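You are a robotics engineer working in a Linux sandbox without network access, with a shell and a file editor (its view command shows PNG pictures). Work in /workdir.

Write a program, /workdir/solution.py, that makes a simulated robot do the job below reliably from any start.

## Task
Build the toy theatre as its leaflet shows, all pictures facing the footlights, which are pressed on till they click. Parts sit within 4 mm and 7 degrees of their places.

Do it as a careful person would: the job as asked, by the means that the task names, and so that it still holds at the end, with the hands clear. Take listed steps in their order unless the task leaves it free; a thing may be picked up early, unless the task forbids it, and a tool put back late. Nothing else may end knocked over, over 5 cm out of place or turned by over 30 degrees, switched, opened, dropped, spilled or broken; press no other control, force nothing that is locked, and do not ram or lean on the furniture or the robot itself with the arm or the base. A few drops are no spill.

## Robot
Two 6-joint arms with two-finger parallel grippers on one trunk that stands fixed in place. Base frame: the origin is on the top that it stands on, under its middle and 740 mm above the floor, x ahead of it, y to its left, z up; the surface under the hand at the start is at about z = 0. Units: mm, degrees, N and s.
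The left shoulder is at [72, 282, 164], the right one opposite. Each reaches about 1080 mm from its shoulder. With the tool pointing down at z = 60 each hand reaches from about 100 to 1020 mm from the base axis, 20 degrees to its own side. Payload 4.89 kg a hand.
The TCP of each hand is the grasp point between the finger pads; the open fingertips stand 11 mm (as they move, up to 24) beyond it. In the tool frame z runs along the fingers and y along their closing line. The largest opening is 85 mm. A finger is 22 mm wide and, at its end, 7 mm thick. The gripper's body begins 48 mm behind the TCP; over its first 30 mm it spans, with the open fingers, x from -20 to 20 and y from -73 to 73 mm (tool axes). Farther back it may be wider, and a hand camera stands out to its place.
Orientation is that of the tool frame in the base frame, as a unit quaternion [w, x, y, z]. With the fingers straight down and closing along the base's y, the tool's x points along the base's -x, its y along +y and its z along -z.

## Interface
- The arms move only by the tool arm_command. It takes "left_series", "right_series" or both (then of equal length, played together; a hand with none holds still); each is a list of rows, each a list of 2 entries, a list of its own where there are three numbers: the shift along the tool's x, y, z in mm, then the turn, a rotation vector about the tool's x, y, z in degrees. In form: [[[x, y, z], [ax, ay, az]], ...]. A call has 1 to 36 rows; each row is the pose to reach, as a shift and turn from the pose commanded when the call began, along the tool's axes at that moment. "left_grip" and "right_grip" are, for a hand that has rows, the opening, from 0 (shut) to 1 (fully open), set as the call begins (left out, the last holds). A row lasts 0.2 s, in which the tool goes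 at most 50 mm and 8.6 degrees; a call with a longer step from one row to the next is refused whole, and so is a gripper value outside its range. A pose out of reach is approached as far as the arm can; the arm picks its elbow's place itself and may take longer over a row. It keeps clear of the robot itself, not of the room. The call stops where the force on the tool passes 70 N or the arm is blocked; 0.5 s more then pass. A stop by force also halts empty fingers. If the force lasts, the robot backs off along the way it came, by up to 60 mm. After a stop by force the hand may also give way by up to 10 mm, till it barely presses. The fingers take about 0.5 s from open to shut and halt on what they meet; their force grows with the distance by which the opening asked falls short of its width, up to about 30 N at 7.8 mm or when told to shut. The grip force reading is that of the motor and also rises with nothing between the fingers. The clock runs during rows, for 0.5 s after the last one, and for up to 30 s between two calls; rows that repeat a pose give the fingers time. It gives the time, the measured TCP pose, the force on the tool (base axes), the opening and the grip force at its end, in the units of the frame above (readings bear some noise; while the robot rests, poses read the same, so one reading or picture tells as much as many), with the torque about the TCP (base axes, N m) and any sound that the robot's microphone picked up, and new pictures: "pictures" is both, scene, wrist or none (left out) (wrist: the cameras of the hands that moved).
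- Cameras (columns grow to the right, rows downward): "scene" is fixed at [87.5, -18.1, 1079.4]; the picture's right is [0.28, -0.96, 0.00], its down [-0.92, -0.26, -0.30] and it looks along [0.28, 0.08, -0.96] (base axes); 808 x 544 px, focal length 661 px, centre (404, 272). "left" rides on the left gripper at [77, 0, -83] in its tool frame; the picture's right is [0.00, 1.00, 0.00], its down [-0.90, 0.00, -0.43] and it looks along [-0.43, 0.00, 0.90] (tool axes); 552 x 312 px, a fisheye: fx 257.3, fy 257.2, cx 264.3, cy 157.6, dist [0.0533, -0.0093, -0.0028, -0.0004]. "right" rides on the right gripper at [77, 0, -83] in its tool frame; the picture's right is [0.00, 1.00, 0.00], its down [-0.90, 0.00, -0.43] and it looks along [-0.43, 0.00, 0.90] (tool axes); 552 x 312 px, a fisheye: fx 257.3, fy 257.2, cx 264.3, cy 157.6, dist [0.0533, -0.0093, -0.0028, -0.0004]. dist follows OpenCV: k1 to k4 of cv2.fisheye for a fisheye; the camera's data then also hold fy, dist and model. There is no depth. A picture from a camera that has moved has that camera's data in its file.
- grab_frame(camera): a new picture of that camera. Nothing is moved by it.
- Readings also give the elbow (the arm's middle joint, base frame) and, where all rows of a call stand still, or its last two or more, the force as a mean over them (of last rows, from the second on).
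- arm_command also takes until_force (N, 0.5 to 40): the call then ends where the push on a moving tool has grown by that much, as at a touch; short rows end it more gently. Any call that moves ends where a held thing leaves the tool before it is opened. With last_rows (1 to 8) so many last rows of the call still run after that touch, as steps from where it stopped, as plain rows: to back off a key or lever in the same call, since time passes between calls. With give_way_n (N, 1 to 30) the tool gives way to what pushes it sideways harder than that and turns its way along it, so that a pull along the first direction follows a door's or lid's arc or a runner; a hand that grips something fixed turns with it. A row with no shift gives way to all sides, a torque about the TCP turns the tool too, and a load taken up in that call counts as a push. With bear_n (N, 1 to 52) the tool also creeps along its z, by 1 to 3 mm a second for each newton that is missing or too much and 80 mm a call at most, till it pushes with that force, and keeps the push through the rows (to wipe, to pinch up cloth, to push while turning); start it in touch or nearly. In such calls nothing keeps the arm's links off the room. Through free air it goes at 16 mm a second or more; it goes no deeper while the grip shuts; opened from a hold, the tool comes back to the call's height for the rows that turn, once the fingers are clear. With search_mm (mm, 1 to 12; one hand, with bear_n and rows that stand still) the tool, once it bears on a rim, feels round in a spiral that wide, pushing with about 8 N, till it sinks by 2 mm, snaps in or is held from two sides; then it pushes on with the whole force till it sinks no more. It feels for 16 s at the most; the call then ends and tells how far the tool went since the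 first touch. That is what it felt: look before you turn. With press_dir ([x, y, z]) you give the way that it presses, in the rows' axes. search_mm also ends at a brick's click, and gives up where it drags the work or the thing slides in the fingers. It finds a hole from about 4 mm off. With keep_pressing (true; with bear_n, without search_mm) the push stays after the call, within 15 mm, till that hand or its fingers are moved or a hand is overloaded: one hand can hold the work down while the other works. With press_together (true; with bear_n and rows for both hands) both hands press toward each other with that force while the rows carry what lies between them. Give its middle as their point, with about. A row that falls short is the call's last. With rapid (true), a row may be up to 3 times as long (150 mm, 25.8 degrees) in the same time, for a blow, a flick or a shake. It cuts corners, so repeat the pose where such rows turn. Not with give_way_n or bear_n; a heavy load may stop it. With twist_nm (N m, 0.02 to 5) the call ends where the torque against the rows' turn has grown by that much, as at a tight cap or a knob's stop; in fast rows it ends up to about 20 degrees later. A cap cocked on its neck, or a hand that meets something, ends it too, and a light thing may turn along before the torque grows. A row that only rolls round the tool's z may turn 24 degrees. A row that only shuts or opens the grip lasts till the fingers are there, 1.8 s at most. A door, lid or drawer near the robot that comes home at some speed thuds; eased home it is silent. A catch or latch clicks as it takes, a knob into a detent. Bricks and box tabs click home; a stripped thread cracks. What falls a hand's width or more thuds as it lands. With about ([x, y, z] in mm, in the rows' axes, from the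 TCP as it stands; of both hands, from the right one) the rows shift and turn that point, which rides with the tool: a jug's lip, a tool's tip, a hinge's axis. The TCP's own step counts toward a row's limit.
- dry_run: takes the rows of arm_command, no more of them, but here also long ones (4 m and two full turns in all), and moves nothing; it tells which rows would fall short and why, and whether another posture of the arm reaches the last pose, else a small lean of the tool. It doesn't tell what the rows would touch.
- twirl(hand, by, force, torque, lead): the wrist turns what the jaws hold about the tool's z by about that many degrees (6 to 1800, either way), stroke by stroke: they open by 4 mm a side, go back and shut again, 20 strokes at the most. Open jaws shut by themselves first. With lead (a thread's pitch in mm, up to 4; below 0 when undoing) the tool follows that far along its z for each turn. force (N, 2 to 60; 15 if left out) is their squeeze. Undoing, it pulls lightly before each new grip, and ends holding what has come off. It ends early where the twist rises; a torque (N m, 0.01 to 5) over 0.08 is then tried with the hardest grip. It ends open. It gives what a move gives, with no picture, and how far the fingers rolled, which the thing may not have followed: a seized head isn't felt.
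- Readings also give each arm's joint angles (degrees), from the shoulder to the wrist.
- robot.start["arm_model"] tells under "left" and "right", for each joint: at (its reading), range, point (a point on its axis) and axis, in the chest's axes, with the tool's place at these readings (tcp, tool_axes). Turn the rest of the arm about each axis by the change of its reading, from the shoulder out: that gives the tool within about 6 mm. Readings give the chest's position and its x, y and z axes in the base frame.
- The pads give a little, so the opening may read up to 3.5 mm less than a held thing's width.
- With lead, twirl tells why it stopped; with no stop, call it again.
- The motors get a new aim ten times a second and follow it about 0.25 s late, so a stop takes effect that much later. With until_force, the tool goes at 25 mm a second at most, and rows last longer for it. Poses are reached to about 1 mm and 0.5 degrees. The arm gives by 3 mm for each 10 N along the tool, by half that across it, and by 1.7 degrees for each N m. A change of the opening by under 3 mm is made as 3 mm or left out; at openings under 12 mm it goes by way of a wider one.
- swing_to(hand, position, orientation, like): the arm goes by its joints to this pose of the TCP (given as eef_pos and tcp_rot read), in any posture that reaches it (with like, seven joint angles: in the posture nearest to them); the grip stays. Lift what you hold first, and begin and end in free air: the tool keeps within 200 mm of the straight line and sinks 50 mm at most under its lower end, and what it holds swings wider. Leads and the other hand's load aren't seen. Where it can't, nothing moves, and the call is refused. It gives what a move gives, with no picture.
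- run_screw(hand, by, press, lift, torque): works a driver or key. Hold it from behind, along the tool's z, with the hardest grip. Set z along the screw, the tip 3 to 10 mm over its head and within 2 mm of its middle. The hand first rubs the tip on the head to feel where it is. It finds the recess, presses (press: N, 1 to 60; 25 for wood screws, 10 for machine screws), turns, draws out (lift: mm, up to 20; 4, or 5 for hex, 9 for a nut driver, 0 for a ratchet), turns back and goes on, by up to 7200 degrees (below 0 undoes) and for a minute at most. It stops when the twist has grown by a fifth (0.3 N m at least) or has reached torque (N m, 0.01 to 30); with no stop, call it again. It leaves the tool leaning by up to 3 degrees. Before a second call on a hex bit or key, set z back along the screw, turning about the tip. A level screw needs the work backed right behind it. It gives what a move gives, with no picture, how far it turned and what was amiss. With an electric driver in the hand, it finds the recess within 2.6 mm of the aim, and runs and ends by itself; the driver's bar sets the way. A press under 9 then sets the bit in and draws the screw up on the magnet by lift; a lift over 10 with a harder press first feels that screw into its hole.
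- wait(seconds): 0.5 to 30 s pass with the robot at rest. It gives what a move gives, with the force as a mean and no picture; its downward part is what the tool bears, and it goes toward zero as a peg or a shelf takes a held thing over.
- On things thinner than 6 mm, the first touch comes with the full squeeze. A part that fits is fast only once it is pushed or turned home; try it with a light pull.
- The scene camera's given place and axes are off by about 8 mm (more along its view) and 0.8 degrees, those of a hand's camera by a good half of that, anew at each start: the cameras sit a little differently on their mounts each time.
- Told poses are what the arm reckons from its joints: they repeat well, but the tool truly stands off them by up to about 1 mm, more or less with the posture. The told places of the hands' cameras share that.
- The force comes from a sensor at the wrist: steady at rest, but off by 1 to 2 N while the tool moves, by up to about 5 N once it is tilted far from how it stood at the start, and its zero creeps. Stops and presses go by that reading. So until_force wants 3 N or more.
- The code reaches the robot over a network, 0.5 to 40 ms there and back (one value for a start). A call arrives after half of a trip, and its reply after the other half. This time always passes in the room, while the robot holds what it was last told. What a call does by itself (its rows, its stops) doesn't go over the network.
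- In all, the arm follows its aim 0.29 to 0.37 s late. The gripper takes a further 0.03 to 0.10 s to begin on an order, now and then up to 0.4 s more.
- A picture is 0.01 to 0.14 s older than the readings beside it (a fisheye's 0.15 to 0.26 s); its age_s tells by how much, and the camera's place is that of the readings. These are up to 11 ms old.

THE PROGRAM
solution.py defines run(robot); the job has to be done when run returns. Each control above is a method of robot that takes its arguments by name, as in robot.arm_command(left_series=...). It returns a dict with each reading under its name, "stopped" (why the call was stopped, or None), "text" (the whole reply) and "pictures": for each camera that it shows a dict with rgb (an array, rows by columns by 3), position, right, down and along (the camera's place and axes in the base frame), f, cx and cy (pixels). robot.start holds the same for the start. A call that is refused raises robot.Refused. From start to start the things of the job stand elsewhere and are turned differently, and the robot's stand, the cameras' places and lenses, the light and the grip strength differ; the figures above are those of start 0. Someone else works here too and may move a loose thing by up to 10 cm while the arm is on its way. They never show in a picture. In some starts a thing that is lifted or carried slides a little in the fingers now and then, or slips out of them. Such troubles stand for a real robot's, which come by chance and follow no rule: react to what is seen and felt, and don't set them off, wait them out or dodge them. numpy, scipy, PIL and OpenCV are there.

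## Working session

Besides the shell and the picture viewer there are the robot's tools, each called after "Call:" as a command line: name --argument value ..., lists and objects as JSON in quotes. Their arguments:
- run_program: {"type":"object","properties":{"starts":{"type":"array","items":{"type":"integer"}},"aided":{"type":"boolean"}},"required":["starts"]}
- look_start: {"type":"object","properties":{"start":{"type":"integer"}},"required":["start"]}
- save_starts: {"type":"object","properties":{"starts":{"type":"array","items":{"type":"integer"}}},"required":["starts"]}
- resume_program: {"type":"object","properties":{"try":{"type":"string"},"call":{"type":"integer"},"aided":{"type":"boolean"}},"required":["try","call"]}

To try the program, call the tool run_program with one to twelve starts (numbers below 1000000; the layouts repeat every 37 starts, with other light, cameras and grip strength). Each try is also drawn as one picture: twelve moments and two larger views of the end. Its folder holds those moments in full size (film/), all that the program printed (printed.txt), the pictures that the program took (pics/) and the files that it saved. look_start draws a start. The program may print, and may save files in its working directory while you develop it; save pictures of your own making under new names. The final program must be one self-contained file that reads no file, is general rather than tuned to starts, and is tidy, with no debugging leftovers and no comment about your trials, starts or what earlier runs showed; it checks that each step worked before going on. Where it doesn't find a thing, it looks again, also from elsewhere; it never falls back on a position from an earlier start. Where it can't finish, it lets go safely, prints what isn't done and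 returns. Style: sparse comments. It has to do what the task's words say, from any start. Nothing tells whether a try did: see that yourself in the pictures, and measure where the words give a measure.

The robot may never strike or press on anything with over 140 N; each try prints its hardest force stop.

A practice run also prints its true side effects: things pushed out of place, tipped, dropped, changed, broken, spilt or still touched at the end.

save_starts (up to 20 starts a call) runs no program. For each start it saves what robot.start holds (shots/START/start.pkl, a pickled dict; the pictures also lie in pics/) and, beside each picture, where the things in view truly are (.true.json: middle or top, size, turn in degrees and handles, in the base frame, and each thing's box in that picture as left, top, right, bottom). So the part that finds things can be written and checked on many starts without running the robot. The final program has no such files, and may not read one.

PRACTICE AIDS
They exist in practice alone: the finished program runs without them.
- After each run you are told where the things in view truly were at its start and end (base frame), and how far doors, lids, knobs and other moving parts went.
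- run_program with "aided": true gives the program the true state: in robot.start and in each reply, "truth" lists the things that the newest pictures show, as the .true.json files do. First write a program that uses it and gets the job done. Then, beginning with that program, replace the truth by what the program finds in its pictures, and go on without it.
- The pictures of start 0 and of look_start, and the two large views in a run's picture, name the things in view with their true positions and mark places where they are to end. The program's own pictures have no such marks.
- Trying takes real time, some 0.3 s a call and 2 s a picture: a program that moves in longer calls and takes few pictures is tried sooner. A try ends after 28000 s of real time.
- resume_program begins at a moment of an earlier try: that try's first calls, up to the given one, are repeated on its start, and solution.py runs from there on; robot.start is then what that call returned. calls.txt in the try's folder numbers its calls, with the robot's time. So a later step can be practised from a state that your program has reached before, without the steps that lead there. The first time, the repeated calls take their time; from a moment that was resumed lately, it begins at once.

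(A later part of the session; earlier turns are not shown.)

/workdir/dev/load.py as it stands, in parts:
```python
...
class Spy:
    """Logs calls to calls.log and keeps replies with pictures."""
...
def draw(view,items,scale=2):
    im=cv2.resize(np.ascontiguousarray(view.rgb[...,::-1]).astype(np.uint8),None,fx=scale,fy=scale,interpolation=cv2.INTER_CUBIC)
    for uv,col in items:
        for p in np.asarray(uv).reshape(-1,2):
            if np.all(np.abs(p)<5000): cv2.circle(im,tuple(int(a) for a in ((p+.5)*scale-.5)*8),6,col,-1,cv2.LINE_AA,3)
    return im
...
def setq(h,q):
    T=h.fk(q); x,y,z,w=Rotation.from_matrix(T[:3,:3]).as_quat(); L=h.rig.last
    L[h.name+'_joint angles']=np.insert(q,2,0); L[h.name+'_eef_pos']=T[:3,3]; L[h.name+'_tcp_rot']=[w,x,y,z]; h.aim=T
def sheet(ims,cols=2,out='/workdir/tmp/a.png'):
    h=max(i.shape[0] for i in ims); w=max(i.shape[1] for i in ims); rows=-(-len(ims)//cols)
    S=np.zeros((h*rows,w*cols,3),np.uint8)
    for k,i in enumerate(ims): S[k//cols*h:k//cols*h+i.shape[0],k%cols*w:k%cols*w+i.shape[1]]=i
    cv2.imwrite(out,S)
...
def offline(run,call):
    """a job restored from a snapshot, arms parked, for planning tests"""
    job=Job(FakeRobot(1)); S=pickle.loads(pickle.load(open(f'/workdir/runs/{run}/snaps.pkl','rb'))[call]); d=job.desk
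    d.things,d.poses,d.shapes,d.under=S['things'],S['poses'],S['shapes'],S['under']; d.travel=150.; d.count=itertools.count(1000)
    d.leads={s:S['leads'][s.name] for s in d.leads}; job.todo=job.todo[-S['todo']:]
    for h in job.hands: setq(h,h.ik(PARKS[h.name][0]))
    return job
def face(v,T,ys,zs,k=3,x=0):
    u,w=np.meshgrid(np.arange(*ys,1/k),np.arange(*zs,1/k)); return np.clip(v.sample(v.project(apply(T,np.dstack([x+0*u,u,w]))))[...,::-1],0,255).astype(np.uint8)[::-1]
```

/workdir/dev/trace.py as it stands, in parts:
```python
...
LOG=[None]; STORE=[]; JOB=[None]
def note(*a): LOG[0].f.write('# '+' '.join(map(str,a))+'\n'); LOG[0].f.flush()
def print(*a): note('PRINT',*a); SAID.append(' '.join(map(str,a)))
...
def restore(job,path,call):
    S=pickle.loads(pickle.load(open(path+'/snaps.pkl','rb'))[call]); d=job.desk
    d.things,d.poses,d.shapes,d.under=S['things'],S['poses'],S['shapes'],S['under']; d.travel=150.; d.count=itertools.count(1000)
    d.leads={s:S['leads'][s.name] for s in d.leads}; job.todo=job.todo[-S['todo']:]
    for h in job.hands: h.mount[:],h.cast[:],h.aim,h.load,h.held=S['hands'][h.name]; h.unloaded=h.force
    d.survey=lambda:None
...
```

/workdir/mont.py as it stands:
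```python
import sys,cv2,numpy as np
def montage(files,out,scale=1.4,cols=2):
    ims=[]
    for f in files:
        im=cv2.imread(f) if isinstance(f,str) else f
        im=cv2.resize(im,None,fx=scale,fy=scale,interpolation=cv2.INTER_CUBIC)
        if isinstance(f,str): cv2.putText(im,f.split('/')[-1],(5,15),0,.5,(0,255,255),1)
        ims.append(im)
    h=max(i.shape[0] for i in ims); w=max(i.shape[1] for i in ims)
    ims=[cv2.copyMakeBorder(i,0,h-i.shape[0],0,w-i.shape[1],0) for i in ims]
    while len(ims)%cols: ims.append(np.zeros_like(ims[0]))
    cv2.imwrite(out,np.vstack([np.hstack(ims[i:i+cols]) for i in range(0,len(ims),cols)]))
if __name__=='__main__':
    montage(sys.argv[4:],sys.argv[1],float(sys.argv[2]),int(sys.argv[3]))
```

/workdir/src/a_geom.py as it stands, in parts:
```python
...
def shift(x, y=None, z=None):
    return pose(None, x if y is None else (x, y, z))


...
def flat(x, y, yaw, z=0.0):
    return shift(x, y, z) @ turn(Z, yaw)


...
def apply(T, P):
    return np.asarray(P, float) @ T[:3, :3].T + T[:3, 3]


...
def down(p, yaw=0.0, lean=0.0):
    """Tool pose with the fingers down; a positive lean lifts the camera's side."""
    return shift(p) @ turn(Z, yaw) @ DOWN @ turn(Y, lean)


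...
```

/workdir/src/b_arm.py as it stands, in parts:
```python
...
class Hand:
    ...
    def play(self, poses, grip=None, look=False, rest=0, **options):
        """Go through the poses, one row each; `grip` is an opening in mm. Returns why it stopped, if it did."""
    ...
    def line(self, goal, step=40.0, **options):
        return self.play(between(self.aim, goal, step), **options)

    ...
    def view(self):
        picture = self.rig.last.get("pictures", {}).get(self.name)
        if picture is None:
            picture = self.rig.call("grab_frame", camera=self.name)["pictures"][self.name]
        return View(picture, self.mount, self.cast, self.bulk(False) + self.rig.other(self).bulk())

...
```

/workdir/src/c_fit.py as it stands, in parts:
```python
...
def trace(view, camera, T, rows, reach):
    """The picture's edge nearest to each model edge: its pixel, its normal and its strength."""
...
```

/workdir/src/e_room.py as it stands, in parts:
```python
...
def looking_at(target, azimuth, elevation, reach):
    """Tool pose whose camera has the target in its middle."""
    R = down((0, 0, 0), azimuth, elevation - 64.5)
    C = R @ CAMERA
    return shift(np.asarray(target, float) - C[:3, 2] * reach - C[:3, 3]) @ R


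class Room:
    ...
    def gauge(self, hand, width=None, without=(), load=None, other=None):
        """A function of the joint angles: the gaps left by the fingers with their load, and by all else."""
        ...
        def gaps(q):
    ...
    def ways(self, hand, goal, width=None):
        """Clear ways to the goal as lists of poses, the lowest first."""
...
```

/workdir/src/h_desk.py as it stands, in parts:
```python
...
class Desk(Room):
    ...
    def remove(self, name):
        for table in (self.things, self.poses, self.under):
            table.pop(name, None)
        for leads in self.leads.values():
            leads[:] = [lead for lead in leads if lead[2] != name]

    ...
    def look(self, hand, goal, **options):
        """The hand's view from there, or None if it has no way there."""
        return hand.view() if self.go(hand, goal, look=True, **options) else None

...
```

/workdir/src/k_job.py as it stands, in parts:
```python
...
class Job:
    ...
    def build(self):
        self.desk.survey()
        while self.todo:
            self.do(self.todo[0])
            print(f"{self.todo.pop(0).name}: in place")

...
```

```bash
cd /workdir; cat src/g_find.py; cat dev/load.py dev/trace.py dev/sum.py
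```

```text
# ---------------------------------------------------------------- finding things on the desk

CELL = 2.0
PLAN = np.stack(np.meshgrid(np.arange(-30, 762, CELL), np.arange(-660, 720, CELL), indexing="ij"), -1)
SHADES = {"stage": lambda r, b, _: (r > 0.24) & (r < 0.55) & (b < -0.07) & (r + b > 0.03),
          "board": lambda r, b, _: (r > 0.12) & (r < 0.33) & (b < -0.16) & (b > -0.48) & (r + b < 0.02),
          "desk": lambda r, b, _: (np.abs(r) < 0.04) & (np.abs(b) < 0.045),
          "paper": lambda r, b, light: (r > 0.035) & (r < 0.13) & (b > -0.11) & (light > np.median(light) + 0.1),
          "red": lambda r, b, _: (r > 0.62) & (b > -0.35)}


def balance(views):
    """Learn a camera's colour cast from the bare desk."""
    P = np.dstack([PLAN, 0 * PLAN[..., 0]])[60:290:4, 130:560:4].reshape(-1, 3)
    tints = np.vstack([np.column_stack(view.colours(P[seen(view, P)])[:2]) for view in views])
    middle = np.zeros(2)
    for width in (0.1, 0.06, 0.04):
        middle = np.median(tints[np.linalg.norm(tints - middle, axis=1) < width], 0)
    views[0].cast += middle


def plan_view(view, z, blockers=(), plan=PLAN):
    """The picture's colours laid over the plan at the height z, and where it shows that height."""
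    P = np.dstack([plan, z + 0 * plan[..., 0]])
    few = P[1::3, 1::3]
    shown = seen(view, few.reshape(-1, 3), blockers).reshape(few.shape[:2]) & (np.linalg.norm(few - view.T[:3, 3], axis=2) < 700)
    return view.colours(P), np.kron(shown, np.ones((3, 3), np.float32))


def shade_plan(views, shade, z, blockers=()):
    """From 1 where all pictures show that shade to -1 where none does; 0 where nothing is seen."""
    layers = [plan_view(view, z, blockers) for view in views]
    votes = sum(shown * (2.0 * SHADES[shade](*colours) - 1) for colours, shown in layers)
    return (votes / np.maximum(sum(shown for _, shown in layers), 1)).astype(np.float32)


def match(plan, inside, around, yaws, ahead=0.0):
    """Best pose of a patch of half sizes `inside` within a rim `around`, and how well it fits (1 at most)."""
    small = cv2.resize(plan, None, fx=0.5, fy=0.5, interpolation=cv2.INTER_AREA)
    n = math.ceil(math.hypot(*around) / (2 * CELL))
    offsets = 2 * CELL * np.stack(np.meshgrid(*[np.arange(-n, n + 1)] * 2, indexing="ij"), -1)
    best = (-1.0, None)
    for yaw in yaws:
        own = offsets @ turn(Z, yaw)[:2, :2]
        core = (np.abs(own) <= inside).all(2)
        rim = (np.abs(own + (ahead, 0)) <= around).all(2) & ~core
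        score = cv2.filter2D(small, -1, (core / core.sum() - rim / rim.sum()).astype(np.float32) / 2, borderType=cv2.BORDER_CONSTANT)
        i, j = np.unravel_index(score.argmax(), score.shape)
        if score[i, j] > best[0]:
            best = float(score[i, j]), flat(*PLAN[2 * i, 2 * j] + CELL / 2, yaw)
    return best[::-1]


def blank(plan, T, half):
    """The plan without a patch."""
    own = np.abs((PLAN - T[:2, 3]) @ T[:2, :2])
    return np.where((own < half).all(2), np.float32(-1), plan)


def knob_plan(views, solid, z, blockers=(), plan=PLAN):
    """How much each spot looks like a footlight or a finial, over the pictures that show it."""
    disc = cv2.getStructuringElement(cv2.MORPH_ELLIPSE, (7, 7)).astype(np.float32)
    total, count = 0.0, 0.0
    for view in views:
        colours, shown = plan_view(view, z, blockers, plan)
        r, b, light = (cv2.filter2D(c.astype(np.float32), -1, disc / disc.sum()) for c in colours)
        if solid is FOOTLIGHT:
            value, fits = light, (r > 0.01) & (r < 0.17) & (b > -0.22) & (b < 0.02)
        else:
            value, fits = -b, (r > 0.1) & (r < 0.45) & (b < -0.38)
        ring = np.array([ndimage.shift(value, 11 * turn(Z, 22.5 * k)[:2, 0], order=0, mode="nearest") for k in range(16)])
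        around = np.maximum(np.sort(ring, 0)[-5], np.minimum(ring[:8], ring[8:]).max(0))
        bare = ndimage.uniform_filter(1.0 * sum(SHADES[k](*colours) for k in ("desk", "board", "stage")), 27)
        total = total + shown * fits * np.tanh(np.maximum(value - around, 0) / 0.35) * np.clip(2 * bare, 0.3, 1)
        count = count + shown
    return ndimage.gaussian_filter(total / (count + 0.6), 1.2)


def peaks(plan, least, most=8):
    top = np.argwhere((plan == ndimage.maximum_filter(plan, 11)) & (plan > least))
    return sorted(map(tuple, top), key=lambda k: -plan[k])[:most]


def floor_at(P, supports):
    """Height of what lies under these points."""
    z = np.zeros(P.shape[:-1])
    for B, half in supports:
        z = np.where((np.abs((P[..., :2] - B[:2, 3]) @ B[:2, :2]) < half[:2]).all(-1), np.maximum(z, B[2, 3] + half[2]), z)
    return z


def stencil(view, solid):
    """The view with a picture that is white where it shows the part's colour."""
    r, b, _ = view.colours()

    def above(value, level, width):
        return np.clip(0.5 + (value - level) / width, 0, 1)

    if solid is FOOTLIGHT:
        white = np.maximum(above(r - b, 0.085, 0.1), above(view.rgb[..., 1], 246, 8)) * above(b - r, -0.33, 0.14) * above(r, 0, 0.04)
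    else:
        white = above(-b, 0.5, 0.25) * above(r, 0.05, 0.1) * above(-r, -0.5, 0.1)
    out = copy.copy(view)
    out.rgb = np.dstack([100 + 60 * white] * 3).astype(np.float32)
    return out


def silhouette(view, solid, T, corner, size):
    mask = np.zeros((size, size), np.uint8)
    for _, uv in solid.hulls(view, T):
        cv2.fillConvexPoly(mask, np.round((uv - corner) * 16).astype(np.int32), 255, cv2.LINE_AA, 4)
    return cv2.GaussianBlur(mask.astype(np.float32) / 255, (0, 0), 0.7) ** 3


def hole_seen(views, T):
    """Above 0 if a footlight's dark hole shows where this pose has it, below 0 if it shows elsewhere or is missing."""
    votes = []
    for view in views:
        C = view.T
        light = cv2.GaussianBlur(np.log(view.rgb[..., 1] + 3), (0, 0), 0.8)
        size = int(9 * view.f[0] / norm(T[:3, 3] - C[:3, 3])) | 1
        pits = cv2.morphologyEx(light, cv2.MORPH_BLACKHAT, cv2.getStructuringElement(cv2.MORPH_ELLIPSE, (size, size)))
        facing = unit(T[:3, 3] - C[:3, 3]) @ T[:3, 2]
        spot = rings([(1.2, 0 if facing > 0 else FOOTLIGHT.height - 1)], 6)
        dark = min(view.sample(view.project(apply(T, spot)), pits).max() / 0.3, 1)
        if abs(facing) > 0.35:
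            votes.append(dark - 0.5 if facing > 0 else min(0, 0.5 - dark))
    return sum(votes) / len(views)


def fit_knob(views, solid, near, supports, blockers, span=30):
    """Pose of a footlight or finial near a point, how well its outline fits, and its lead over a different pose."""
    stencils = [stencil(view, solid) for view in views]
    steps = np.arange(-span, span + 1.0)
    grid = np.stack(np.meshgrid(near[0] + steps, near[1] + steps), -1).reshape(-1, 2)
    floors = np.unique(np.vstack([np.column_stack([grid, floor_at(grid + d, supports)])
                                  for d in itertools.product((-3, 3), repeat=2)]), axis=0)
    half = shift(0, 0, solid.height / 2)
    tilts = {0: 1, 88: 16} if solid is FINIAL else {0: 1, 90: 16, 139: 10, 180: 1}
    guesses = []
    for tilt, count in tilts.items():
        for k in range(count):
            R = turn(Z, 360 * k / count) @ turn(Y, tilt) @ inv(half)
            middles = floors - apply(R, solid.points)[:, 2].min() * Z
            cover = -0.1 * (np.linalg.norm(middles[:, :2] - near[:2], axis=1) / span) ** 2
            for view in stencils:
                scale = view.f[0] / norm(near - view.T[:3, 3])
                n = int(22 * scale)
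                mask = silhouette(view, solid, shift(near) @ R, view.project(near) - n, 2 * n + 1)
                score = cv2.filter2D((view.rgb[..., 0] - 130) / 30, -1, mask)
                cover = cover + view.sample(view.project(middles), score) / (17 * solid.height * scale ** 2) / len(views)
            guesses.append((cover.max(), shift(middles[cover.argmax()]) @ R))
    found = []
    for cover, T in sorted(guesses, key=lambda g: -g[0])[:12]:
        for reaches in ((3, 2), (2,)):
            T, _ = refine(views, T, solid.rows, blockers, (2, 2, 0.25, 3, 3), reaches,
                          lambda x, y, z, a, b, T=T: inv(T) @ shift(x, y, z) @ T @ half @ twist([0, 0, 0, a, b, 0]) @ inv(half))
        fit = agreement(views, solid, T, blockers)
        found.append((fit + 0.5 * cover + (0.3 * hole_seen(views, T) if solid is FOOTLIGHT else 0), fit, T))
    score, fit, T = max(found, key=lambda f: f[0])
    return T, fit, score - max([f[0] for f in found if angle(f[2][:3, 2], T[:3, 2]) > 35], default=0)


def agreement(views, solid, T, blockers):
    """From 0 to 1: how well the pictures bear out the part's outline."""
    scores = [np.zeros(1)]
    for view in views:
        rows = solid.rows(view, T)
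        rows = rows[seen(view, apply(T, rows[:, :3]), blockers)] if len(rows) else rows
        if len(rows):
            uv, _, strength = trace(view, view.T, T, rows, 2)
            miss = np.linalg.norm(uv - view.project(apply(T, rows[:, :3])), axis=1)
            scores.append(np.minimum(strength / 0.15, 1) * np.exp(-0.5 * (miss / 0.8) ** 2))
    return float(np.concatenate(scores).mean())
import glob,pickle,sys
sys.path.insert(0,'/workdir')
for _f in sorted(glob.glob('/workdir/src/[a-y]_*.py')):
    exec(compile(open(_f).read(),_f,'exec'),globals())
from mont import montage
class Fake:
    def __init__(s,n): s.start=pickle.load(open(f'/workdir/shots/{n}/start.pkl','rb'))
def jpath(h,G):
    q0,q1=h.ik(h.T),h.ik(G)
    n=2
    while True:
        P=[h.fk(q0+(q1-q0)*i/n) for i in range(n+1)]
        d=[untwist(inv(a)@b) for a,b in zip(P,P[1:])]
        if max(norm(x[:3]) for x in d)<45 and max(norm(x[3:]) for x in d)<8: return P[1:]
        n+=1
CAM=pose(np.column_stack([[0,1,0],[-.9026,0,-.4305],[-.4305,0,.9026]]),(77,0,-83))
def eye_pose(target,az,el,d):
    R=down((0,0,0),az,-(90-el-25.5)); C=R@CAM
    return shift(np.array(target)-C[:3,2]*d-C[:3,3])@R
CAP=[1100]
class Spy:
    """Logs calls to calls.log and keeps replies with pictures."""
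    def __init__(s,robot):
        s._r=robot; s.start={'arm_model':Fake(1).start['arm_model'],**robot.start}; s.Refused=robot.Refused; s.n=0; s.f=open('calls.log','w'); s.keep=[]; s.t=0
    def __getattr__(s,name):
        fn=getattr(s._r,name)
        def call(**k):
            if getattr(s,'t',0)-s.start.get('time',0)>CAP[0]: raise RuntimeError('dev time cap')
            try: r=fn(**k); s.t=r.get('time',s.t) if name!='dry_run' else s.t
            except s.Refused as e:
                s.f.write(f'REFUSED {name} {e}\n'); s.f.flush(); raise
            if name!='dry_run':
                s.n+=1
                o={a:(f"{len(b)}r {np.round(b[-1],1).ravel().tolist()}" if a.endswith('series') else b) for a,b in k.items()}
                hs=[h for h in('left','right') if h+'_series' in k] or ['left']
                t=' '.join(f"{r.get(h+'_eef_pos')} w{r.get(h+'_width')} F{r.get(h+'_wrist_force')} M{r.get(h+'_moment')}" for h in hs)
                known=('left_','right_','chest','time','left joints','right joints')
                extra=' ; '.join(l for l in r['text'].split('\n') if not l.startswith(known))
                s.f.write(f"{s.n} t{r.get('time')} {name[:4]} {o} -> {t} {extra}\n"); s.f.flush()
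            elif 'fall short' in r['text']: s.f.write('DRY '+r['text'][:300].replace('\n',' ')+'\n'); s.f.flush()
            return r
        return call
def draw(view,items,scale=2):
    im=cv2.resize(np.ascontiguousarray(view.rgb[...,::-1]).astype(np.uint8),None,fx=scale,fy=scale,interpolation=cv2.INTER_CUBIC)
    for uv,col in items:
        for p in np.asarray(uv).reshape(-1,2):
            if np.all(np.abs(p)<5000): cv2.circle(im,tuple(int(a) for a in ((p+.5)*scale-.5)*8),6,col,-1,cv2.LINE_AA,3)
    return im
def leaflet_boxes(T):
    return [box((0,-210,-3),(297,210,0),T@turn(Y,-55)), box((60,-210,0),(180,210,80),T), box((175,-900,0),(400,900,1200),T), box((-900,-900,0),(400,-620,1200),T)]
def truth_room(room,truth):
    t={x['name']:x for x in truth}
    P=lambda x: flat(*x['centre'][:2],x['yaw']+90)
    room.things['stage']=moved(P(t['theatre stage']),STAGE_BOXES)
    A=P(t['waves panel'])@shift(105,60,0); B=P(t['whale figure'])@shift(-25,-80,0)
    for n,T in (('panels',A),('figures',B)): room.things[n]=moved(T,RACK_BOXES[n])
    for p in FLATS.values(): room.things[p.name]=moved((A if p.rack=='panels' else B)@shift(*p.stored,9),p.boxes)
    for i,p in enumerate(PILLARS_STORED): room.things[f'pillar{i}']=moved(B@shift(*p,9),PILLAR.boxes)
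    room.things['leaflet']=leaflet_boxes(flat(A[0,3]+159,A[1,3]-330,0))
    h=t['theatre header']; room.things['header']=moved(P(h)@shift(0,0,h['centre'][2]-21),HEADER.boxes)
    return A,B
import json
def shot_truth(n):
    out={}
    for cam in ('scene','left','right'):
        t=json.load(open(f'/workdir/shots/{n}/pics/000_{cam}.true.json'))
        t=t if isinstance(t,list) else [v for v in t.values() if isinstance(v,list)][0]
        for x in t: out[(x['name'],tuple(x['centre']))]=x
    return list(out.values())
def setq(h,q):
    T=h.fk(q); x,y,z,w=Rotation.from_matrix(T[:3,:3]).as_quat(); L=h.rig.last
    L[h.name+'_joint angles']=np.insert(q,2,0); L[h.name+'_eef_pos']=T[:3,3]; L[h.name+'_tcp_rot']=[w,x,y,z]; h.aim=T
def sheet(ims,cols=2,out='/workdir/tmp/a.png'):
    h=max(i.shape[0] for i in ims); w=max(i.shape[1] for i in ims); rows=-(-len(ims)//cols)
    S=np.zeros((h*rows,w*cols,3),np.uint8)
    for k,i in enumerate(ims): S[k//cols*h:k//cols*h+i.shape[0],k%cols*w:k%cols*w+i.shape[1]]=i
    cv2.imwrite(out,S)
def replay(run):
    """rig + views (with .tag,.hand) of a data-collection run"""
    D=pickle.load(open(f'/workdir/runs/{run}/data.pkl','rb')); rig=Rig(Fake(1)); V=[]
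    for d in D['data']:
        h=getattr(rig,d['hand']); o=rig.other(h); setq(rig.left,d['ql']); setq(rig.right,d['qr'])
        rig.last[h.name+'_width']=d['w']; rig.last[o.name+'_width']=d['wo']; rig.last['pictures']={h.name:d['pic']}
        v=h.view(); v.tag=d['tag']; v.hand=h.name; V.append(v)
    return rig,V,D
RUNS=[f'012_start{s}' for s in (0,2,7,9,13,15,17,18,26,33)]
def stored(run):
    out={}
    for n,hand,d,poses,T,w,held in pickle.load(open(f'/workdir/runs/{run}/views.pkl','rb')):
        v=View.__new__(View); v.__dict__.update(d); v.rgb=v.rgb.astype(np.float32); v.hand,v.poses,v.tool,v.width,v.held,v.n=hand,poses,T,w,held,n; out[n]=v
    return out
class FakeRobot(Fake):
    class Refused(Exception): pass
def offline(run,call):
    """a job restored from a snapshot, arms parked, for planning tests"""
    job=Job(FakeRobot(1)); S=pickle.loads(pickle.load(open(f'/workdir/runs/{run}/snaps.pkl','rb'))[call]); d=job.desk
    d.things,d.poses,d.shapes,d.under=S['things'],S['poses'],S['shapes'],S['under']; d.travel=150.; d.count=itertools.count(1000)
    d.leads={s:S['leads'][s.name] for s in d.leads}; job.todo=job.todo[-S['todo']:]
    for h in job.hands: setq(h,h.ik(PARKS[h.name][0]))
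    return job
def face(v,T,ys,zs,k=3,x=0):
    u,w=np.meshgrid(np.arange(*ys,1/k),np.arange(*zs,1/k)); return np.clip(v.sample(v.project(apply(T,np.dstack([x+0*u,u,w]))))[...,::-1],0,255).astype(np.uint8)[::-1]
# dev wrapper: logs what the job does into calls.log, keeps views + state snapshots
exec(open('/workdir/dev/load.py').read())
import builtins,traceback,time
LOG=[None]; STORE=[]; JOB=[None]
def note(*a): LOG[0].f.write('# '+' '.join(map(str,a))+'\n'); LOG[0].f.flush()
def print(*a): note('PRINT',*a); SAID.append(' '.join(map(str,a)))
SAID=[]
def fmt(x):
    if isinstance(x,np.ndarray) and x.shape==(4,4): return f"T({x[0,3]:.1f},{x[1,3]:.1f},{x[2,3]:.1f}|y{yaw_of(x):.1f} t{angle(x[:3,2],Z):.0f})"
    if isinstance(x,np.ndarray): return str(x.round(2)) if x.size<8 else 'arr'
    if isinstance(x,(float,np.floating)): return f'{x:.2f}'
    if isinstance(x,(tuple,list)): return '['+' '.join(map(fmt,x))+']' if not(len(x) and isinstance(x[0],View)) and len(x)<7 else f'{len(x)}v'
    if hasattr(x,'name'): return x.name
    if isinstance(x,(str,int,bool,type(None))): return str(x)
    return '.'
DEPTH=[0]
def spy(owner,name,nargs=2,quiet=False,enter=False):
    f=owner[name] if isinstance(owner,dict) else getattr(owner,name); skip=0 if isinstance(owner,dict) else 1
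    def g(*a,**k):
        if enter: note('>',name,*map(fmt,a[skip:skip+nargs]))
        DEPTH[0]+=quiet
        try: r=f(*a,**k)
        finally: DEPTH[0]-=quiet
        if not DEPTH[0] and not enter: note(name,*map(fmt,a[skip:skip+nargs]),'=>',fmt(r))
        return r
    owner.__setitem__(name,g) if isinstance(owner,dict) else setattr(owner,name,g)
G_=globals()
spy(G_,'refine',2); spy(G_,'settle',2,True); spy(G_,'fit_knob',3,True); spy(G_,'agreement',2); spy(G_,'calibrate',1); spy(G_,'painted_side',1); spy(G_,'match',0)
spy(Desk,'fit_header',2,True); spy(Desk,'find',1); spy(Desk,'relocate',2,enter=True); spy(Desk,'park',0,enter=False) if 0 else None
for n_,k_ in(('take',4),('insert',2),('set_aside',3),('back_off',0)): spy(Job,n_,k_,enter=True)
_notice=Desk.notice
def notice(self,views,*a):
    _notice(self,views,*a); note('leads',*[s.name[:2]+':'+','.join(f"({T[0,3]:.0f},{T[1,3]:.0f}){k:.2f}" for k,T,n in L[:7]) for s,L in self.leads.items()])
Desk.notice=notice
_go=Room.go
def go_(self,hand,goal,*a,**k):
    r=_go(self,hand,goal,*a,**k)
    if not r: note('NOWAY',hand.name,fmt(goal))
    return r
Room.go=go_
_view=Hand.view
def view_(self):
    v=_view(self)
    if not STORE or STORE[-1][0]!=LOG[0].n:
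        w=copy.copy(v); w.rgb=v.rgb.astype(np.uint8); STORE.append((LOG[0].n,self.name,w.__dict__,dict(JOB[0].desk.poses),self.T,self.width,self.held.copy()))
    return v
Hand.view=view_
_line=Hand.play
def play_(self,poses,*a,**k):
    r=_line(self,poses,*a,**k); j=JOB[0]
    if self.load and ('until_force' in k or 'bear_n' in k) and j.todo and 'stage' in j.desk.poses:
        note('   err',untwist(inv(j.desk.poses['stage']@j.todo[0].seat)@self.T@self.held).round(1).tolist())
    return r
Hand.play=play_
SNAP={}
def snapshot(job):
    d=job.desk; sol=lambda s:s.name
    SNAP[LOG[0].n]=pickle.dumps(dict(things=d.things,poses=d.poses,shapes=d.shapes,under=d.under,leads={s.name:v for s,v in d.leads.items()},todo=len(job.todo),
        hands={h.name:(h.mount,h.cast,h.aim,h.load,h.held) for h in job.hands}))
    note('SNAP',job.todo[0].name,'at call',LOG[0].n)
def restore(job,path,call):
    S=pickle.loads(pickle.load(open(path+'/snaps.pkl','rb'))[call]); d=job.desk
    d.things,d.poses,d.shapes,d.under=S['things'],S['poses'],S['shapes'],S['under']; d.travel=150.; d.count=itertools.count(1000)
    d.leads={s:S['leads'][s.name] for s in d.leads}; job.todo=job.todo[-S['todo']:]
    for h in job.hands: h.mount[:],h.cast[:],h.aim,h.load,h.held=S['hands'][h.name]; h.unloaded=h.force
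    d.survey=lambda:None
_do=Job.do
def do_(self,step):
    snapshot(self); pickle.dump(SNAP,open('snaps.pkl','wb')); return _do(self,step)
Job.do=do_
_init=Job.__init__
SETUP=[lambda job:None]
def init_(self,robot): _init(self,robot); JOB[0]=self; SETUP[0](self)
Job.__init__=init_
_run=run
def run(robot):
    LOG[0]=Spy(robot)
    try: _run(LOG[0])
    except Exception: note(traceback.format_exc()); SAID.append(traceback.format_exc()[-100:])
    finally:
        pickle.dump(STORE,open('views.pkl','wb'))
        builtins.print(' | '.join(s for s in SAID if not s.endswith('in place'))[-160:])
import sys,re,glob,json
verbose='-v' in sys.argv
for d in sorted(glob.glob(f'/workdir/runs/{sys.argv[1]}_start*'),key=lambda s:int(s.split('start')[-1])):
    if len(sys.argv)>2 and sys.argv[2].isdigit() and d.split('start')[-1] not in sys.argv[2:]: continue
    out=[];cur=None;t=0;n=0;last=''
    for l in open(d+'/calls.log'):
        m=re.match(r'(\d+) t([\d.]+)',l)
        if m:
            n,t=int(m[1]),float(m[2])
            if 'search_mm' in l: cur.append('S')
            h=re.search(r'heard: ([^;\n]*)',l)
            if h and 'snap' not in h[1]: (cur if cur else out).append('<'+h[1].strip()+'>')
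            if 'left the tool' in l: cur.append(f'LOST@{n}')
        elif l.startswith('# SNAP'):
            cur=[l[7:].split(' at ')[0].replace('footlight ','fo').replace('finial ','fi').replace('pillar ','p')[:5]+f'@{n}:']; out.append(cur); ins=False
        elif l.startswith('# > insert'): ins=True
        elif l.startswith('# > set_aside'): cur.append('R'); ins=False
        elif l.startswith('#    err') and ins: cur.append('%g'%round(json.loads(l[8:])[2]))
        elif l.startswith('# > relocate'): (cur if cur else out).append('RELOC-'+l.split()[-1])
        elif l.startswith('# fit_knob') and float(l.split()[-2])<.55: cur.append('x')
        elif l.startswith('# fit_header') and float(l.split()[-1][:-1])<.6: cur.append('x')
        elif l.startswith('DRY'): (cur if cur else out).append('D')
        elif l.startswith('REFUSED'): (cur if cur else out).append('REFUSED')
        elif l.startswith('# PRINT') and 'in place' not in l:
            s=l[8:].strip().split('Not done')[0]; s=s.split(': ',1)[-1][:40]
            (cur if cur else out).append('!' if s==last else '['+s+']'); last=s
        elif 'Traceback' in l: out.append('CRASH')
    txt=[]
    for c in out:
        if isinstance(c,str): txt.append(c); continue
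        plain=all(re.fullmatch(r'-?\d+|S',x) for x in c[1:]) and len(c)<=5
        if verbose or not plain: txt.append(re.sub(r'(D ){2,}',lambda m:f'D*{len(m[0])//2} ',' '.join(c)+' ').strip())
    print(d.split('start')[-1],f'{t:.0f}s/{n}:',' | '.join(txt).replace(' !','!'))
```

```bash
cd /workdir; cat > dev/build.sh <<'E'
#!/bin/bash
# dev/build.sh final|dev
cd /workdir
if [ "$1" = final ]; then cat src/[a-y]_*.py > solution.py; python -m py_compile solution.py && wc -l solution.py
else echo "exec(open('/workdir/dev/trace.py').read())" > solution.py; fi
E
chmod +x dev/build.sh; cat solution.py; echo ------; python dev/sum.py 014 15 0 4 26 -v; grep -n "SNAP\|> insert\|> take" runs/014_start15/calls.log | head -20; sed -n 1,3p runs/014_start15/calls.txt
```

```text
exec(open('/workdir/dev/trace.py').read())
def run(robot):
    LOG[0]=Spy(robot); job=Job(LOG[0]); restore(job,'/workdir/runs/014_start15',78); d=job.desk; L,R=job.hands; L.aim=L.T; R.aim=R.T
    d.remove('waves'); S=flat(338.8,134.2,-.3); ims=[]
    v=d.look(R,looking_at(apply(S,(-52,-45,25)),55,35,170)) or d.look(R,looking_at(apply(S,(-52,-45,25)),40,40,210))
    T=S@shift(-52,0,7); ims.append(face(v,T,(-100,100),(-5,50),5,-1.5))
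    for f in(20,30):
        L.line(shift(0,0,-25)@L.aim,step=1.5,until_force=f); note(L.T[:3,3])
    R.play([R.aim],look=True); v=R.view(); ims.append(face(v,T,(-100,100),(-5,50),5,-1.5))
    L.line(shift(0,0,25)@L.aim); R.play([R.aim],look=True); v=R.view(); ims.append(face(v,T@shift(0,0,25),(-100,100),(-10,45),5,-1.5))
    sheet(ims,1)
------
0 529s/292: fo1@23: R R 2 0 0 | fo2@62: 2 1 1 | waves@77: 11 10 6 16 11 4 4 13 4 4 4 13 11 3 3 [it does not go home] 75 3 3 3 13 12 3 3 13 11 3 3 13 3 3 3! 75 10 3 3 13 3 3 3 13 12 3 3 12 11 4 4! 74 4 4 4 14 3 3 3 13 11 4 3 13 11 3 3! 75 10 3 3 13 11 4 4 13 4 4 4 14 3 3 3! 75 3 3 3 13 3 3 3 13 3 3 3 13 11 3 3! [it does not go home. ] R
4 518s/289: fo1@23: 2 1 1 | fo2@38: R 5 2 0 | waves@67: 11 10 8 16 10 4 4 14 11 3 3 13 12 3 3 [it does not go home] 75 10 3 3 13 11 3 3 12 4 4 4 13 4 4 4! 75 12 4 4 13 12 3 3 13 11 3 3 13 11 3 3! 75 3 3 3 13 10 3 3 13 3 3 3 13 11 3 3! 75 3 3 3 13 3 3 3 13 3 3 3 13 12 4 3! 75 10 4 4 13 4 3 3 13 12 3 3 13 4 4 4! [it does not go home. ] R
15 545s/295: fo1@23: D*3 R R 5 0 1 | fo2@63: 1 0 0 | waves@78: 11 10 6 16 5 4 4 13 4 4 4 13 3 3 3 [it does not go home] 75 4 4 4 14 3 3 3 12 4 4 4 13 10 3 3! 75 3 3 3 12 11 4 4 13 3 3 3 12 11 3 3! 75 4 4 4 13 11 4 3 13 4 4 3 13 4 4 4! 75 3 3 3 13 4 3 3 14 9 3 3 12 4 3 3! 75 4 3 3 13 4 3 3 12 11 4 4 13 4 4 4! [it does not go home. ] R
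26 856s/406: fo1@23: R 2 0 0 | fo2@51: D*12 R 1 0 0 | waves@80: 10 0 | whale@93: 0 | boat@106: 13 13 S 0 | house@120: 10 0 | light@133: 11 11 S 0 | hills@147: 17 7 7 20 10 0 | clock@169: 0 | fir t@181: 14 14 S 12 12 13 13 13 S 11 11 12 12 12 S 12 12 12 13 13 S 11 12 [it does not go home] 74 12 12 S 10 10 12 12 12 S 8 8 12 10 10 10 13 10 10 9! 75 10 10 10 13 10 10 10 13 10 10 10 13 10 10 10! 75 10 10 10 13 10 10 10 13 10 10 10 13 10 10 10! 75 10 10 10 13 9 9 9 13 10 10 10 13 10 10 10! 75 10 10 10 13 10 10 10 13 10 10 10 13 10 10 10! [it does not go home. ] R
37:# SNAP footlight 1 at call 23
49:# > take left loose footlight 13 T(225.7,378.3,7.7|y-96.6 t90) T(230.1,369.9,27.4|y-0.0 t165)
69:# > take left loose footlight 15 T(326.6,139.1,27.7|y62.9 t90) T(331.8,149.3,46.1|y62.9 t180)
88:# > take left loose footlight 17 T(335.6,145.9,20.6|y-77.0 t0) T(335.6,145.9,46.3|y180.0 t180)
94:# > insert left footlight 1
107:# SNAP footlight 2 at call 63
115:# > take left loose footlight 18 T(346.4,595.8,9.4|y-86.7 t0) T(346.4,595.8,35.1|y-180.0 t180)
121:# > insert left footlight 2
134:# SNAP waves at call 78
137:# > take left waves T(292.0,379.9,9.0|y0.0 t0) T(292.0,379.9,49.5|y90.0 t180)
143:# > insert left waves
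200:# > insert left waves
259:# > insert left waves
317:# > insert left waves
374:# > insert left waves
431:# > insert left waves
1 1.5 s arm_command
2 2.5 s arm_command
3 2.6 s dry_run
```

```bash
cd /workdir; awk '/SNAP waves/{f=1} f{print; n++} n>48{exit}' runs/014_start15/calls.log | cut -c1-260
```

```text
# SNAP waves at call 78
79 t205.7 arm_ {'left_series': '14r [285.0, 32.7, -7.0, -0.0, -0.0, -0.3]', 'left_grip': 0.18823529411764706, 'pictures': 'wrist'} -> [291.1, 379.1, 89.1] w16.5 F[-0.4, -0.4, -0.2] M[0.05, -0.04, 0.01] 
# refine 1v T(396.8,439.1,0.0|y0.1 t0) => [T(397.0,439.9,0.0|y0.0 t0) 1.00]
# > take left waves T(292.0,379.9,9.0|y0.0 t0) T(292.0,379.9,49.5|y90.0 t180)
80 t206.6 arm_ {'left_series': '1r [1.0, 0.4, -0.0, -0.0, -0.0, 0.1]'} -> [292.5, 380.1, 89.0] w16.5 F[-0.8, -0.7, 0.0] M[0.1, -0.11, 0.02] 
81 t208.8 arm_ {'left_series': '8r [-0.0, -0.1, 39.5, -0.0, -0.0, 0.0]', 'until_force': 8} -> [292.0, 380.0, 49.6] w16.5 F[-0.5, 0.2, 0.6] M[-0.03, -0.05, 0.02] 
82 t209.7 arm_ {'left_series': '1r [-0.0, -0.0, 0.0, -0.0, -0.0, 0.0]'} -> [292.0, 380.0, 49.7] w16.5 F[0.1, 0.3, 0.7] M[-0.03, 0.02, 0.02] 
83 t211.3 arm_ {'left_series': '4r [0.0, 0.0, 0.0, 0.0, 0.0, 0.0]', 'left_grip': 0.0} -> [291.9, 380.0, 49.7] w2.7 F[-1.2, -0.4, 0.8] M[0.07, -0.04, -0.01] 
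84 t212.8 arm_ {'left_series': '4r [0.0, -0.0, -36.0, 0.0, 0.0, 0.0]'} -> [291.8, 380.1, 86.1] w2.7 F[0.0, 0.3, -0.5] M[-0.05, 0.0, 0.0] 
# > insert left waves
85 t215.8 arm_ {'left_series': '11r [-245.6, -6.0, 7.9, -0.0, -0.0, 0.2]', 'pictures': 'wrist'} -> [285.8, 134.6, 77.8] w2.7 F[-0.5, 0.2, 0.8] M[-0.02, -0.07, 0.02] 
# refine 1v T(338.1,134.1,0.0|y-0.1 t0) => [T(338.6,134.9,0.0|y-0.3 t0) 0.99]
86 t216.7 arm_ {'left_series': '1r [0.9, 0.6, 2.0, 0.0, -0.0, 0.2]'} -> [286.6, 135.7, 75.8] w2.7 F[-0.9, -0.1, 0.7] M[0.03, -0.12, 0.02] 
87 t219.5 arm_ {'left_series': '17r [-0.0, -0.0, 32.6, 0.0, 0.0, 0.0]', 'until_force': 5} -> [286.6, 135.4, 59.0] w2.7 F[-1.2, 0.0, 0.7] M[0.0, -0.07, 0.01] stopped in row 11 (left hand): the force on the tool changed by as much as was asked; the commanded pos
#    err [-0.0, 0.1, 11.3, -0.0, 0.0, -0.1]
88 t221.0 arm_ {'left_series': '13r [-0.0, -0.0, 18.3, 0.0, 0.0, 0.0]', 'until_force': 10} -> [286.1, 135.3, 58.2] w2.7 F[-1.3, 0.2, -0.3] M[-0.01, -0.08, 0.03] stopped in row 5 (left hand): the force on the tool changed by as much as was asked; the commanded 
#    err [-0.5, 0.2, 10.5, 0.2, 0.0, -0.1]
89 t222.9 arm_ {'left_series': '13r [-0.0, -0.0, 18.5, 0.0, 0.0, 0.0]', 'until_force': 12} -> [286.2, 136.0, 53.6] w2.7 F[-0.6, 0.0, 0.8] M[0.01, -0.08, 0.03] stopped in row 7 (left hand): the force on the tool changed by as much as was asked; the commanded po
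#    err [-0.4, 0.7, 5.9, -0.1, -0.1, -0.0]
90 t224.6 arm_ {'left_series': '5r [0.0, 0.0, -24.1, 0.0, 0.0, 0.0]'} -> [286.7, 135.7, 77.9] w2.7 F[-0.9, -0.5, -0.4] M[0.07, -0.13, 0.01] 
91 t225.9 arm_ {'left_series': '3r [-0.3, 0.1, -0.0, 0.0, -0.0, -0.0]', 'pictures': 'wrist'} -> [286.7, 135.7, 77.9] w2.7 F[-1.0, -0.5, -0.3] M[0.07, -0.13, 0.01] 
# refine 1v T(338.6,134.9,0.0|y-0.3 t0) => [T(338.8,134.2,0.0|y-0.3 t0) 0.99]
92 t226.8 arm_ {'left_series': '1r [-0.8, 3.7, 2.0, 0.0, -0.0, -0.0]'} -> [290.4, 134.1, 76.0] w2.7 F[-0.9, 0.3, 0.2] M[-0.05, -0.12, 0.01] 
93 t228.9 arm_ {'left_series': '16r [-0.0, -0.0, 31.8, 0.0, 0.0, 0.0]', 'until_force': 3} -> [290.5, 133.9, 63.7] w2.7 F[-0.9, 0.2, 1.2] M[-0.03, -0.13, 0.02] stopped in row 8 (left hand): the force on the tool changed by as much as was asked; the commanded po
#    err [3.8, -0.6, 16.0, 0.0, -0.2, -0.1]
94 t229.8 arm_ {'left_series': '1r [0.1, -0.0, -4.1, 0.0, -0.0, -0.0]'} -> [290.0, 134.3, 68.1] w2.7 F[0.1, -0.1, -0.3] M[0.02, 0.03, 0.01] 
95 t230.7 arm_ {'left_series': '1r [0.0, -3.5, 0.1, 0.0, 0.0, -0.0]'} -> [287.0, 134.8, 68.0] w2.7 F[-0.3, -0.3, 0.2] M[0.05, -0.02, 0.02] 
96 t232.9 arm_ {'left_series': '11r [-0.0, -0.0, 21.8, 0.0, 0.0, 0.0]', 'until_force': 5} -> [286.5, 134.4, 55.5] w2.7 F[-1.1, 0.2, 1.1] M[0.01, -0.07, 0.03] stopped in row 8 (left hand): the force on the tool changed by as much as was asked; the commanded pos
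#    err [-0.2, -0.1, 4.8, 0.0, -0.2, -0.1]
97 t234.3 arm_ {'left_series': '8r [-0.0, -0.0, 11.8, 0.0, 0.0, 0.0]', 'until_force': 10} -> [286.5, 134.6, 54.6] w2.7 F[-0.8, 0.3, 1.3] M[-0.03, -0.1, 0.02] stopped in row 5 (left hand): the force on the tool changed by as much as was asked; the commanded pos
#    err [-0.3, -0.1, 3.9, -0.2, -0.1, -0.1]
98 t235.7 arm_ {'left_series': '8r [0.0, -0.0, 11.9, 0.0, 0.0, 0.0]', 'until_force': 12} -> [286.5, 134.6, 54.6] w2.7 F[-1.2, -0.1, 1.7] M[-0.02, -0.15, 0.02] stopped in row 5 (left hand): the force on the tool changed by as much as was asked; the commanded po
#    err [-0.3, -0.1, 3.9, -0.2, -0.1, -0.1]
99 t237.4 arm_ {'left_series': '5r [-0.0, 0.0, -26.1, 0.0, 0.0, 0.0]'} -> [287.0, 134.9, 80.5] w2.7 F[-0.9, 0.0, 0.1] M[0.0, -0.11, 0.01] 
100 t238.7 arm_ {'left_series': '3r [-0.1, 0.1, -0.2, 0.1, 0.0, -0.0]', 'pictures': 'wrist'} -> [286.9, 134.9, 80.4] w2.7 F[-0.8, -0.3, 0.0] M[0.04, -0.09, 0.0] 
# refine 1v T(338.8,134.2,0.0|y-0.3 t0) => [T(339.0,134.4,0.0|y-0.3 t0) 1.00]
101 t239.6 arm_ {'left_series': '1r [0.1, 3.6, 2.0, 0.0, -0.0, -0.0]'} -> [290.7, 134.3, 78.5] w2.7 F[-0.9, -0.4, 0.6] M[0.06, -0.11, 0.02] 
102 t242.1 arm_ {'left_series': '16r [-0.0, -0.0, 31.3, 0.0, 0.0, 0.0]', 'until_force': 3} -> [290.5, 134.5, 64.0] w2.7 F[-0.6, -0.2, 1.0] M[0.05, -0.09, 0.02] stopped in row 10 (left hand): the force on the tool changed by as much as was asked; the commanded 
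#    err [3.6, -0.0, 13.3, 0.2, -0.1, -0.1]
103 t242.9 arm_ {'left_series': '1r [0.1, -0.0, -4.0, 0.0, -0.1, -0.0]'} -> [290.5, 134.6, 68.0] w2.7 F[-0.8, 0.3, -0.3] M[-0.03, -0.1, 0.01] 
104 t243.8 arm_ {'left_series': '1r [0.0, -3.5, -0.0, 0.0, -0.0, -0.0]'} -> [287.5, 134.1, 67.9] w2.7 F[0.0, -0.2, 1.0] M[0.04, 0.0, 0.01] 
105 t246.2 arm_ {'left_series': '11r [-0.0, -0.0, 21.4, 0.0, 0.0, 0.0]', 'until_force': 5} -> [286.5, 134.3, 54.6] w2.7 F[-1.0, 0.3, 0.8] M[-0.06, -0.05, 0.02] stopped in row 9 (left hand): the force on the tool changed by as much as was asked; the commanded p
#    err [-0.4, -0.6, 3.6, -0.2, -0.1, -0.1]
106 t247.7 arm_ {'left_series': '8r [0.0, -0.0, 10.6, 0.0, 0.0, 0.0]', 'until_force': 10} -> [286.4, 134.2, 54.5] w2.7 F[-0.5, 0.3, 1.6] M[-0.09, -0.02, 0.02] stopped in row 5 (left hand): the force on the tool changed by as much as was asked; the commanded po
#    err [-0.5, -0.8, 3.5, -0.4, -0.1, -0.1]
107 t249.3 arm_ {'left_series': '8r [0.0, -0.0, 11.5, 0.0, 0.0, 0.0]', 'until_force': 12} -> [286.5, 134.2, 54.5] w2.7 F[-0.8, 0.3, 1.7] M[-0.08, -0.05, 0.02] stopped in row 5 (left hand): the force on the tool changed by as much as was asked; the commanded po
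#    err [-0.3, -0.8, 3.5, -0.3, -0.2, -0.1]
108 t250.9 arm_ {'left_series': '5r [-0.1, 0.0, -26.5, 0.0, 0.0, 0.0]'} -> [287.1, 134.1, 80.7] w2.7 F[-1.2, 0.0, 0.5] M[0.01, -0.15, 0.01] 
109 t252.2 arm_ {'left_series': '3r [0.3, 0.1, -0.3, 0.1, 0.2, -0.0]', 'pictures': 'wrist'} -> [287.3, 134.1, 80.6] w2.7 F[-0.6, -0.4, 0.2] M[0.05, -0.07, 0.01] 
```

```bash
cd /workdir; grep -n " 222.9 s\| 235.7 s\| 219.5 s\| 216.7 s" runs/014_start15/calls.txt; cat > solution.py <<'E'
exec(open('/workdir/dev/trace.py').read())
def run(robot):
    LOG[0]=Spy(robot); job=Job(LOG[0]); restore(job,'/workdir/runs/014_start15',78); d=job.desk; L,R=job.hands; L.aim=L.T; R.aim=R.T
    d.remove('waves'); S=flat(338.8,134.2,-.3); ims=[]
    for az,el,r in ((55,35,170),(40,40,210),(30,45,230),(60,45,230),(20,50,260),(80,45,230)):
        v=d.look(R,looking_at(apply(S,(-52,-30,25)),az,el,r))
        if v: break
    note(az,el,r)
    T=S@shift(-52,0,7); ims.append(face(v,T,(-100,100),(-5,50),5,-1.5)); cv2.imwrite('/workdir/tmp/b.png',draw(v,[]))
    for f in(20,30):
        L.line(shift(0,0,-25)@L.aim,step=1.5,until_force=f); note(L.T[:3,3])
    R.play([R.aim],look=True); v=R.view(); ims.append(face(v,T,(-100,100),(-5,50),5,-1.5))
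    L.line(shift(0,0,25)@L.aim); R.play([R.aim],look=True); v=R.view(); ims.append(face(v,T@shift(0,0,25),(-100,100),(-10,45),5,-1.5))
    sheet(ims,1)
E
rm -f tmp/a.png tmp/b.png
```

```text
126:126 216.7 s arm_command
127:127 219.5 s arm_command
129:129 222.9 s arm_command
139:139 235.7 s arm_command
```

Call:
resume_program --try "014_start15" --call 139

```text
start 15: the program crashed; ended at 236 s after 0 calls; force stops 0; side effects: th waves is still touched; picture: runs/016_start15/film.png
truly, at the start (base frame, mm): theatre stage middle [336.0, 134.0, 14.0], turned -90.0 degrees; waves panel middle [291.0, 379.0, 27.0], turned -90.0 degrees; sailing boat figure middle [381.0, -182.0, 44.0], turned -92.0 degrees; whale figure middle [386.0, -82.0, 37.0], turned -92.0 degrees; lighthouse figure middle [454.0, -125.0, 58.0], turned -92.0 degrees; houses panel middle [361.0, 379.0, 41.0], turned -90.0 degrees; fir tree figure middle [451.0, -195.0, 59.0], turned -92.0 degrees; clock tower figure middle [457.0, -55.0, 60.0], turned -92.0 degrees; hills panel middle [431.0, 379.0, 54.0], turned -90.0 degrees; sky panel middle [503.0, 379.0, 68.0], turned -90.0 degrees; pillar middle [377.0, -277.0, 77.0], turned -92.0 degrees; finial middle [463.0, 620.0, 16.0], turned -51.0 degrees; pillar middle [447.0, -280.0, 77.0], turned -92.0 degrees; finial middle [501.0, 243.0, 16.0], turned -52.0 degrees; theatre header middle [344.0, -192.0, 30.0], turned -90.0 degrees; footlight middle [224.0, 369.0, 8.0], turned 168.0 degrees
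truly, at the end (base frame, mm): theatre stage middle [338.0, 134.0, 14.0], turned -90.0 degrees; waves panel middle [286.0, 134.0, 33.0], turned -90.0 degrees; sailing boat figure middle [381.0, -182.0, 44.0], turned -92.0 degrees; whale figure middle [386.0, -82.0, 37.0], turned -92.0 degrees; lighthouse figure middle [454.0, -125.0, 58.0], turned -92.0 degrees; houses panel middle [361.0, 379.0, 41.0], turned -90.0 degrees; fir tree figure middle [451.0, -195.0, 59.0], turned -92.0 degrees; clock tower figure middle [457.0, -55.0, 60.0], turned -92.0 degrees; hills panel middle [431.0, 379.0, 54.0], turned -90.0 degrees; sky panel middle [503.0, 379.0, 68.0], turned -90.0 degrees; pillar middle [377.0, -277.0, 77.0], turned -92.0 degrees; finial middle [463.0, 620.0, 16.0], turned -51.0 degrees; pillar middle [447.0, -280.0, 77.0], turned -92.0 degrees; finial middle [501.0, 243.0, 16.0], turned -52.0 degrees; theatre header middle [344.0, -192.0, 30.0], turned -90.0 degrees; footlight middle [258.0, 175.0, 29.0], turned -96.0 degrees
Traceback (most recent call last):
  File "solution.py", line 9, in run
    T=S@shift(-52,0,7); ims.append(face(v,T,(-100,100),(-5,50),5,-1.5)); cv2.imwrite('/workdir/tmp/b.png',draw(v,[]))
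                                   ~~~~^^^^^^^^^^^^^^^^^^^^^^^^^^^^^^^
  File "<string>", line 102, in face
AttributeError: 'NoneType' object has no attribute 'sample'
```

```bash
cd /workdir; cat > dev/x3.py <<'E'
exec(open('/workdir/dev/load.py').read())
job=offline('014_start15',78); d=job.desk; L,R=job.hands; d.remove('waves')
setq(L,L.ik(down((286.5,134.6,54.6),90))); L.rig.last['left_width']=3
S=flat(338.8,134.2,-.3); gaps=d.gauge(R)
for az in (0,15,30,45,60,75,90):
  for el in (20,30,40,50):
    for r in (150,200,260,320):
        G=looking_at(apply(S,(-52,-30,25)),az,el,r); q=R.ik(G)
        if q is not None and min(gaps(q))>3: print(az,el,r,np.round(gaps(q)),len(list(itertools.islice(d.ways(R,G),1))))
E
python dev/x3.py
```

```text
30 40 260 [115.  19.] 0
45 20 200 [52. 14.] 0
45 20 260 [84. 46.] 0
45 20 320 [57. 14.] 0
45 30 260 [100.  24.] 0
45 40 260 [115.  10.] 0
60 20 200 [53. 14.] 0
60 20 260 [84. 38.] 0
60 30 260 [103.   6.] 0
75 20 200 [53.  9.] 0
75 20 260 [84. 33.] 0
75 30 260 [100.   3.] 0
90 20 200 [52. 13.] 0
90 20 260 [62. 27.] 0
90 20 320 [69. 11.] 1
90 30 260 [82. 12.] 0
90 40 260 [104.  12.] 0
90 50 260 [125.  13.] 0
```

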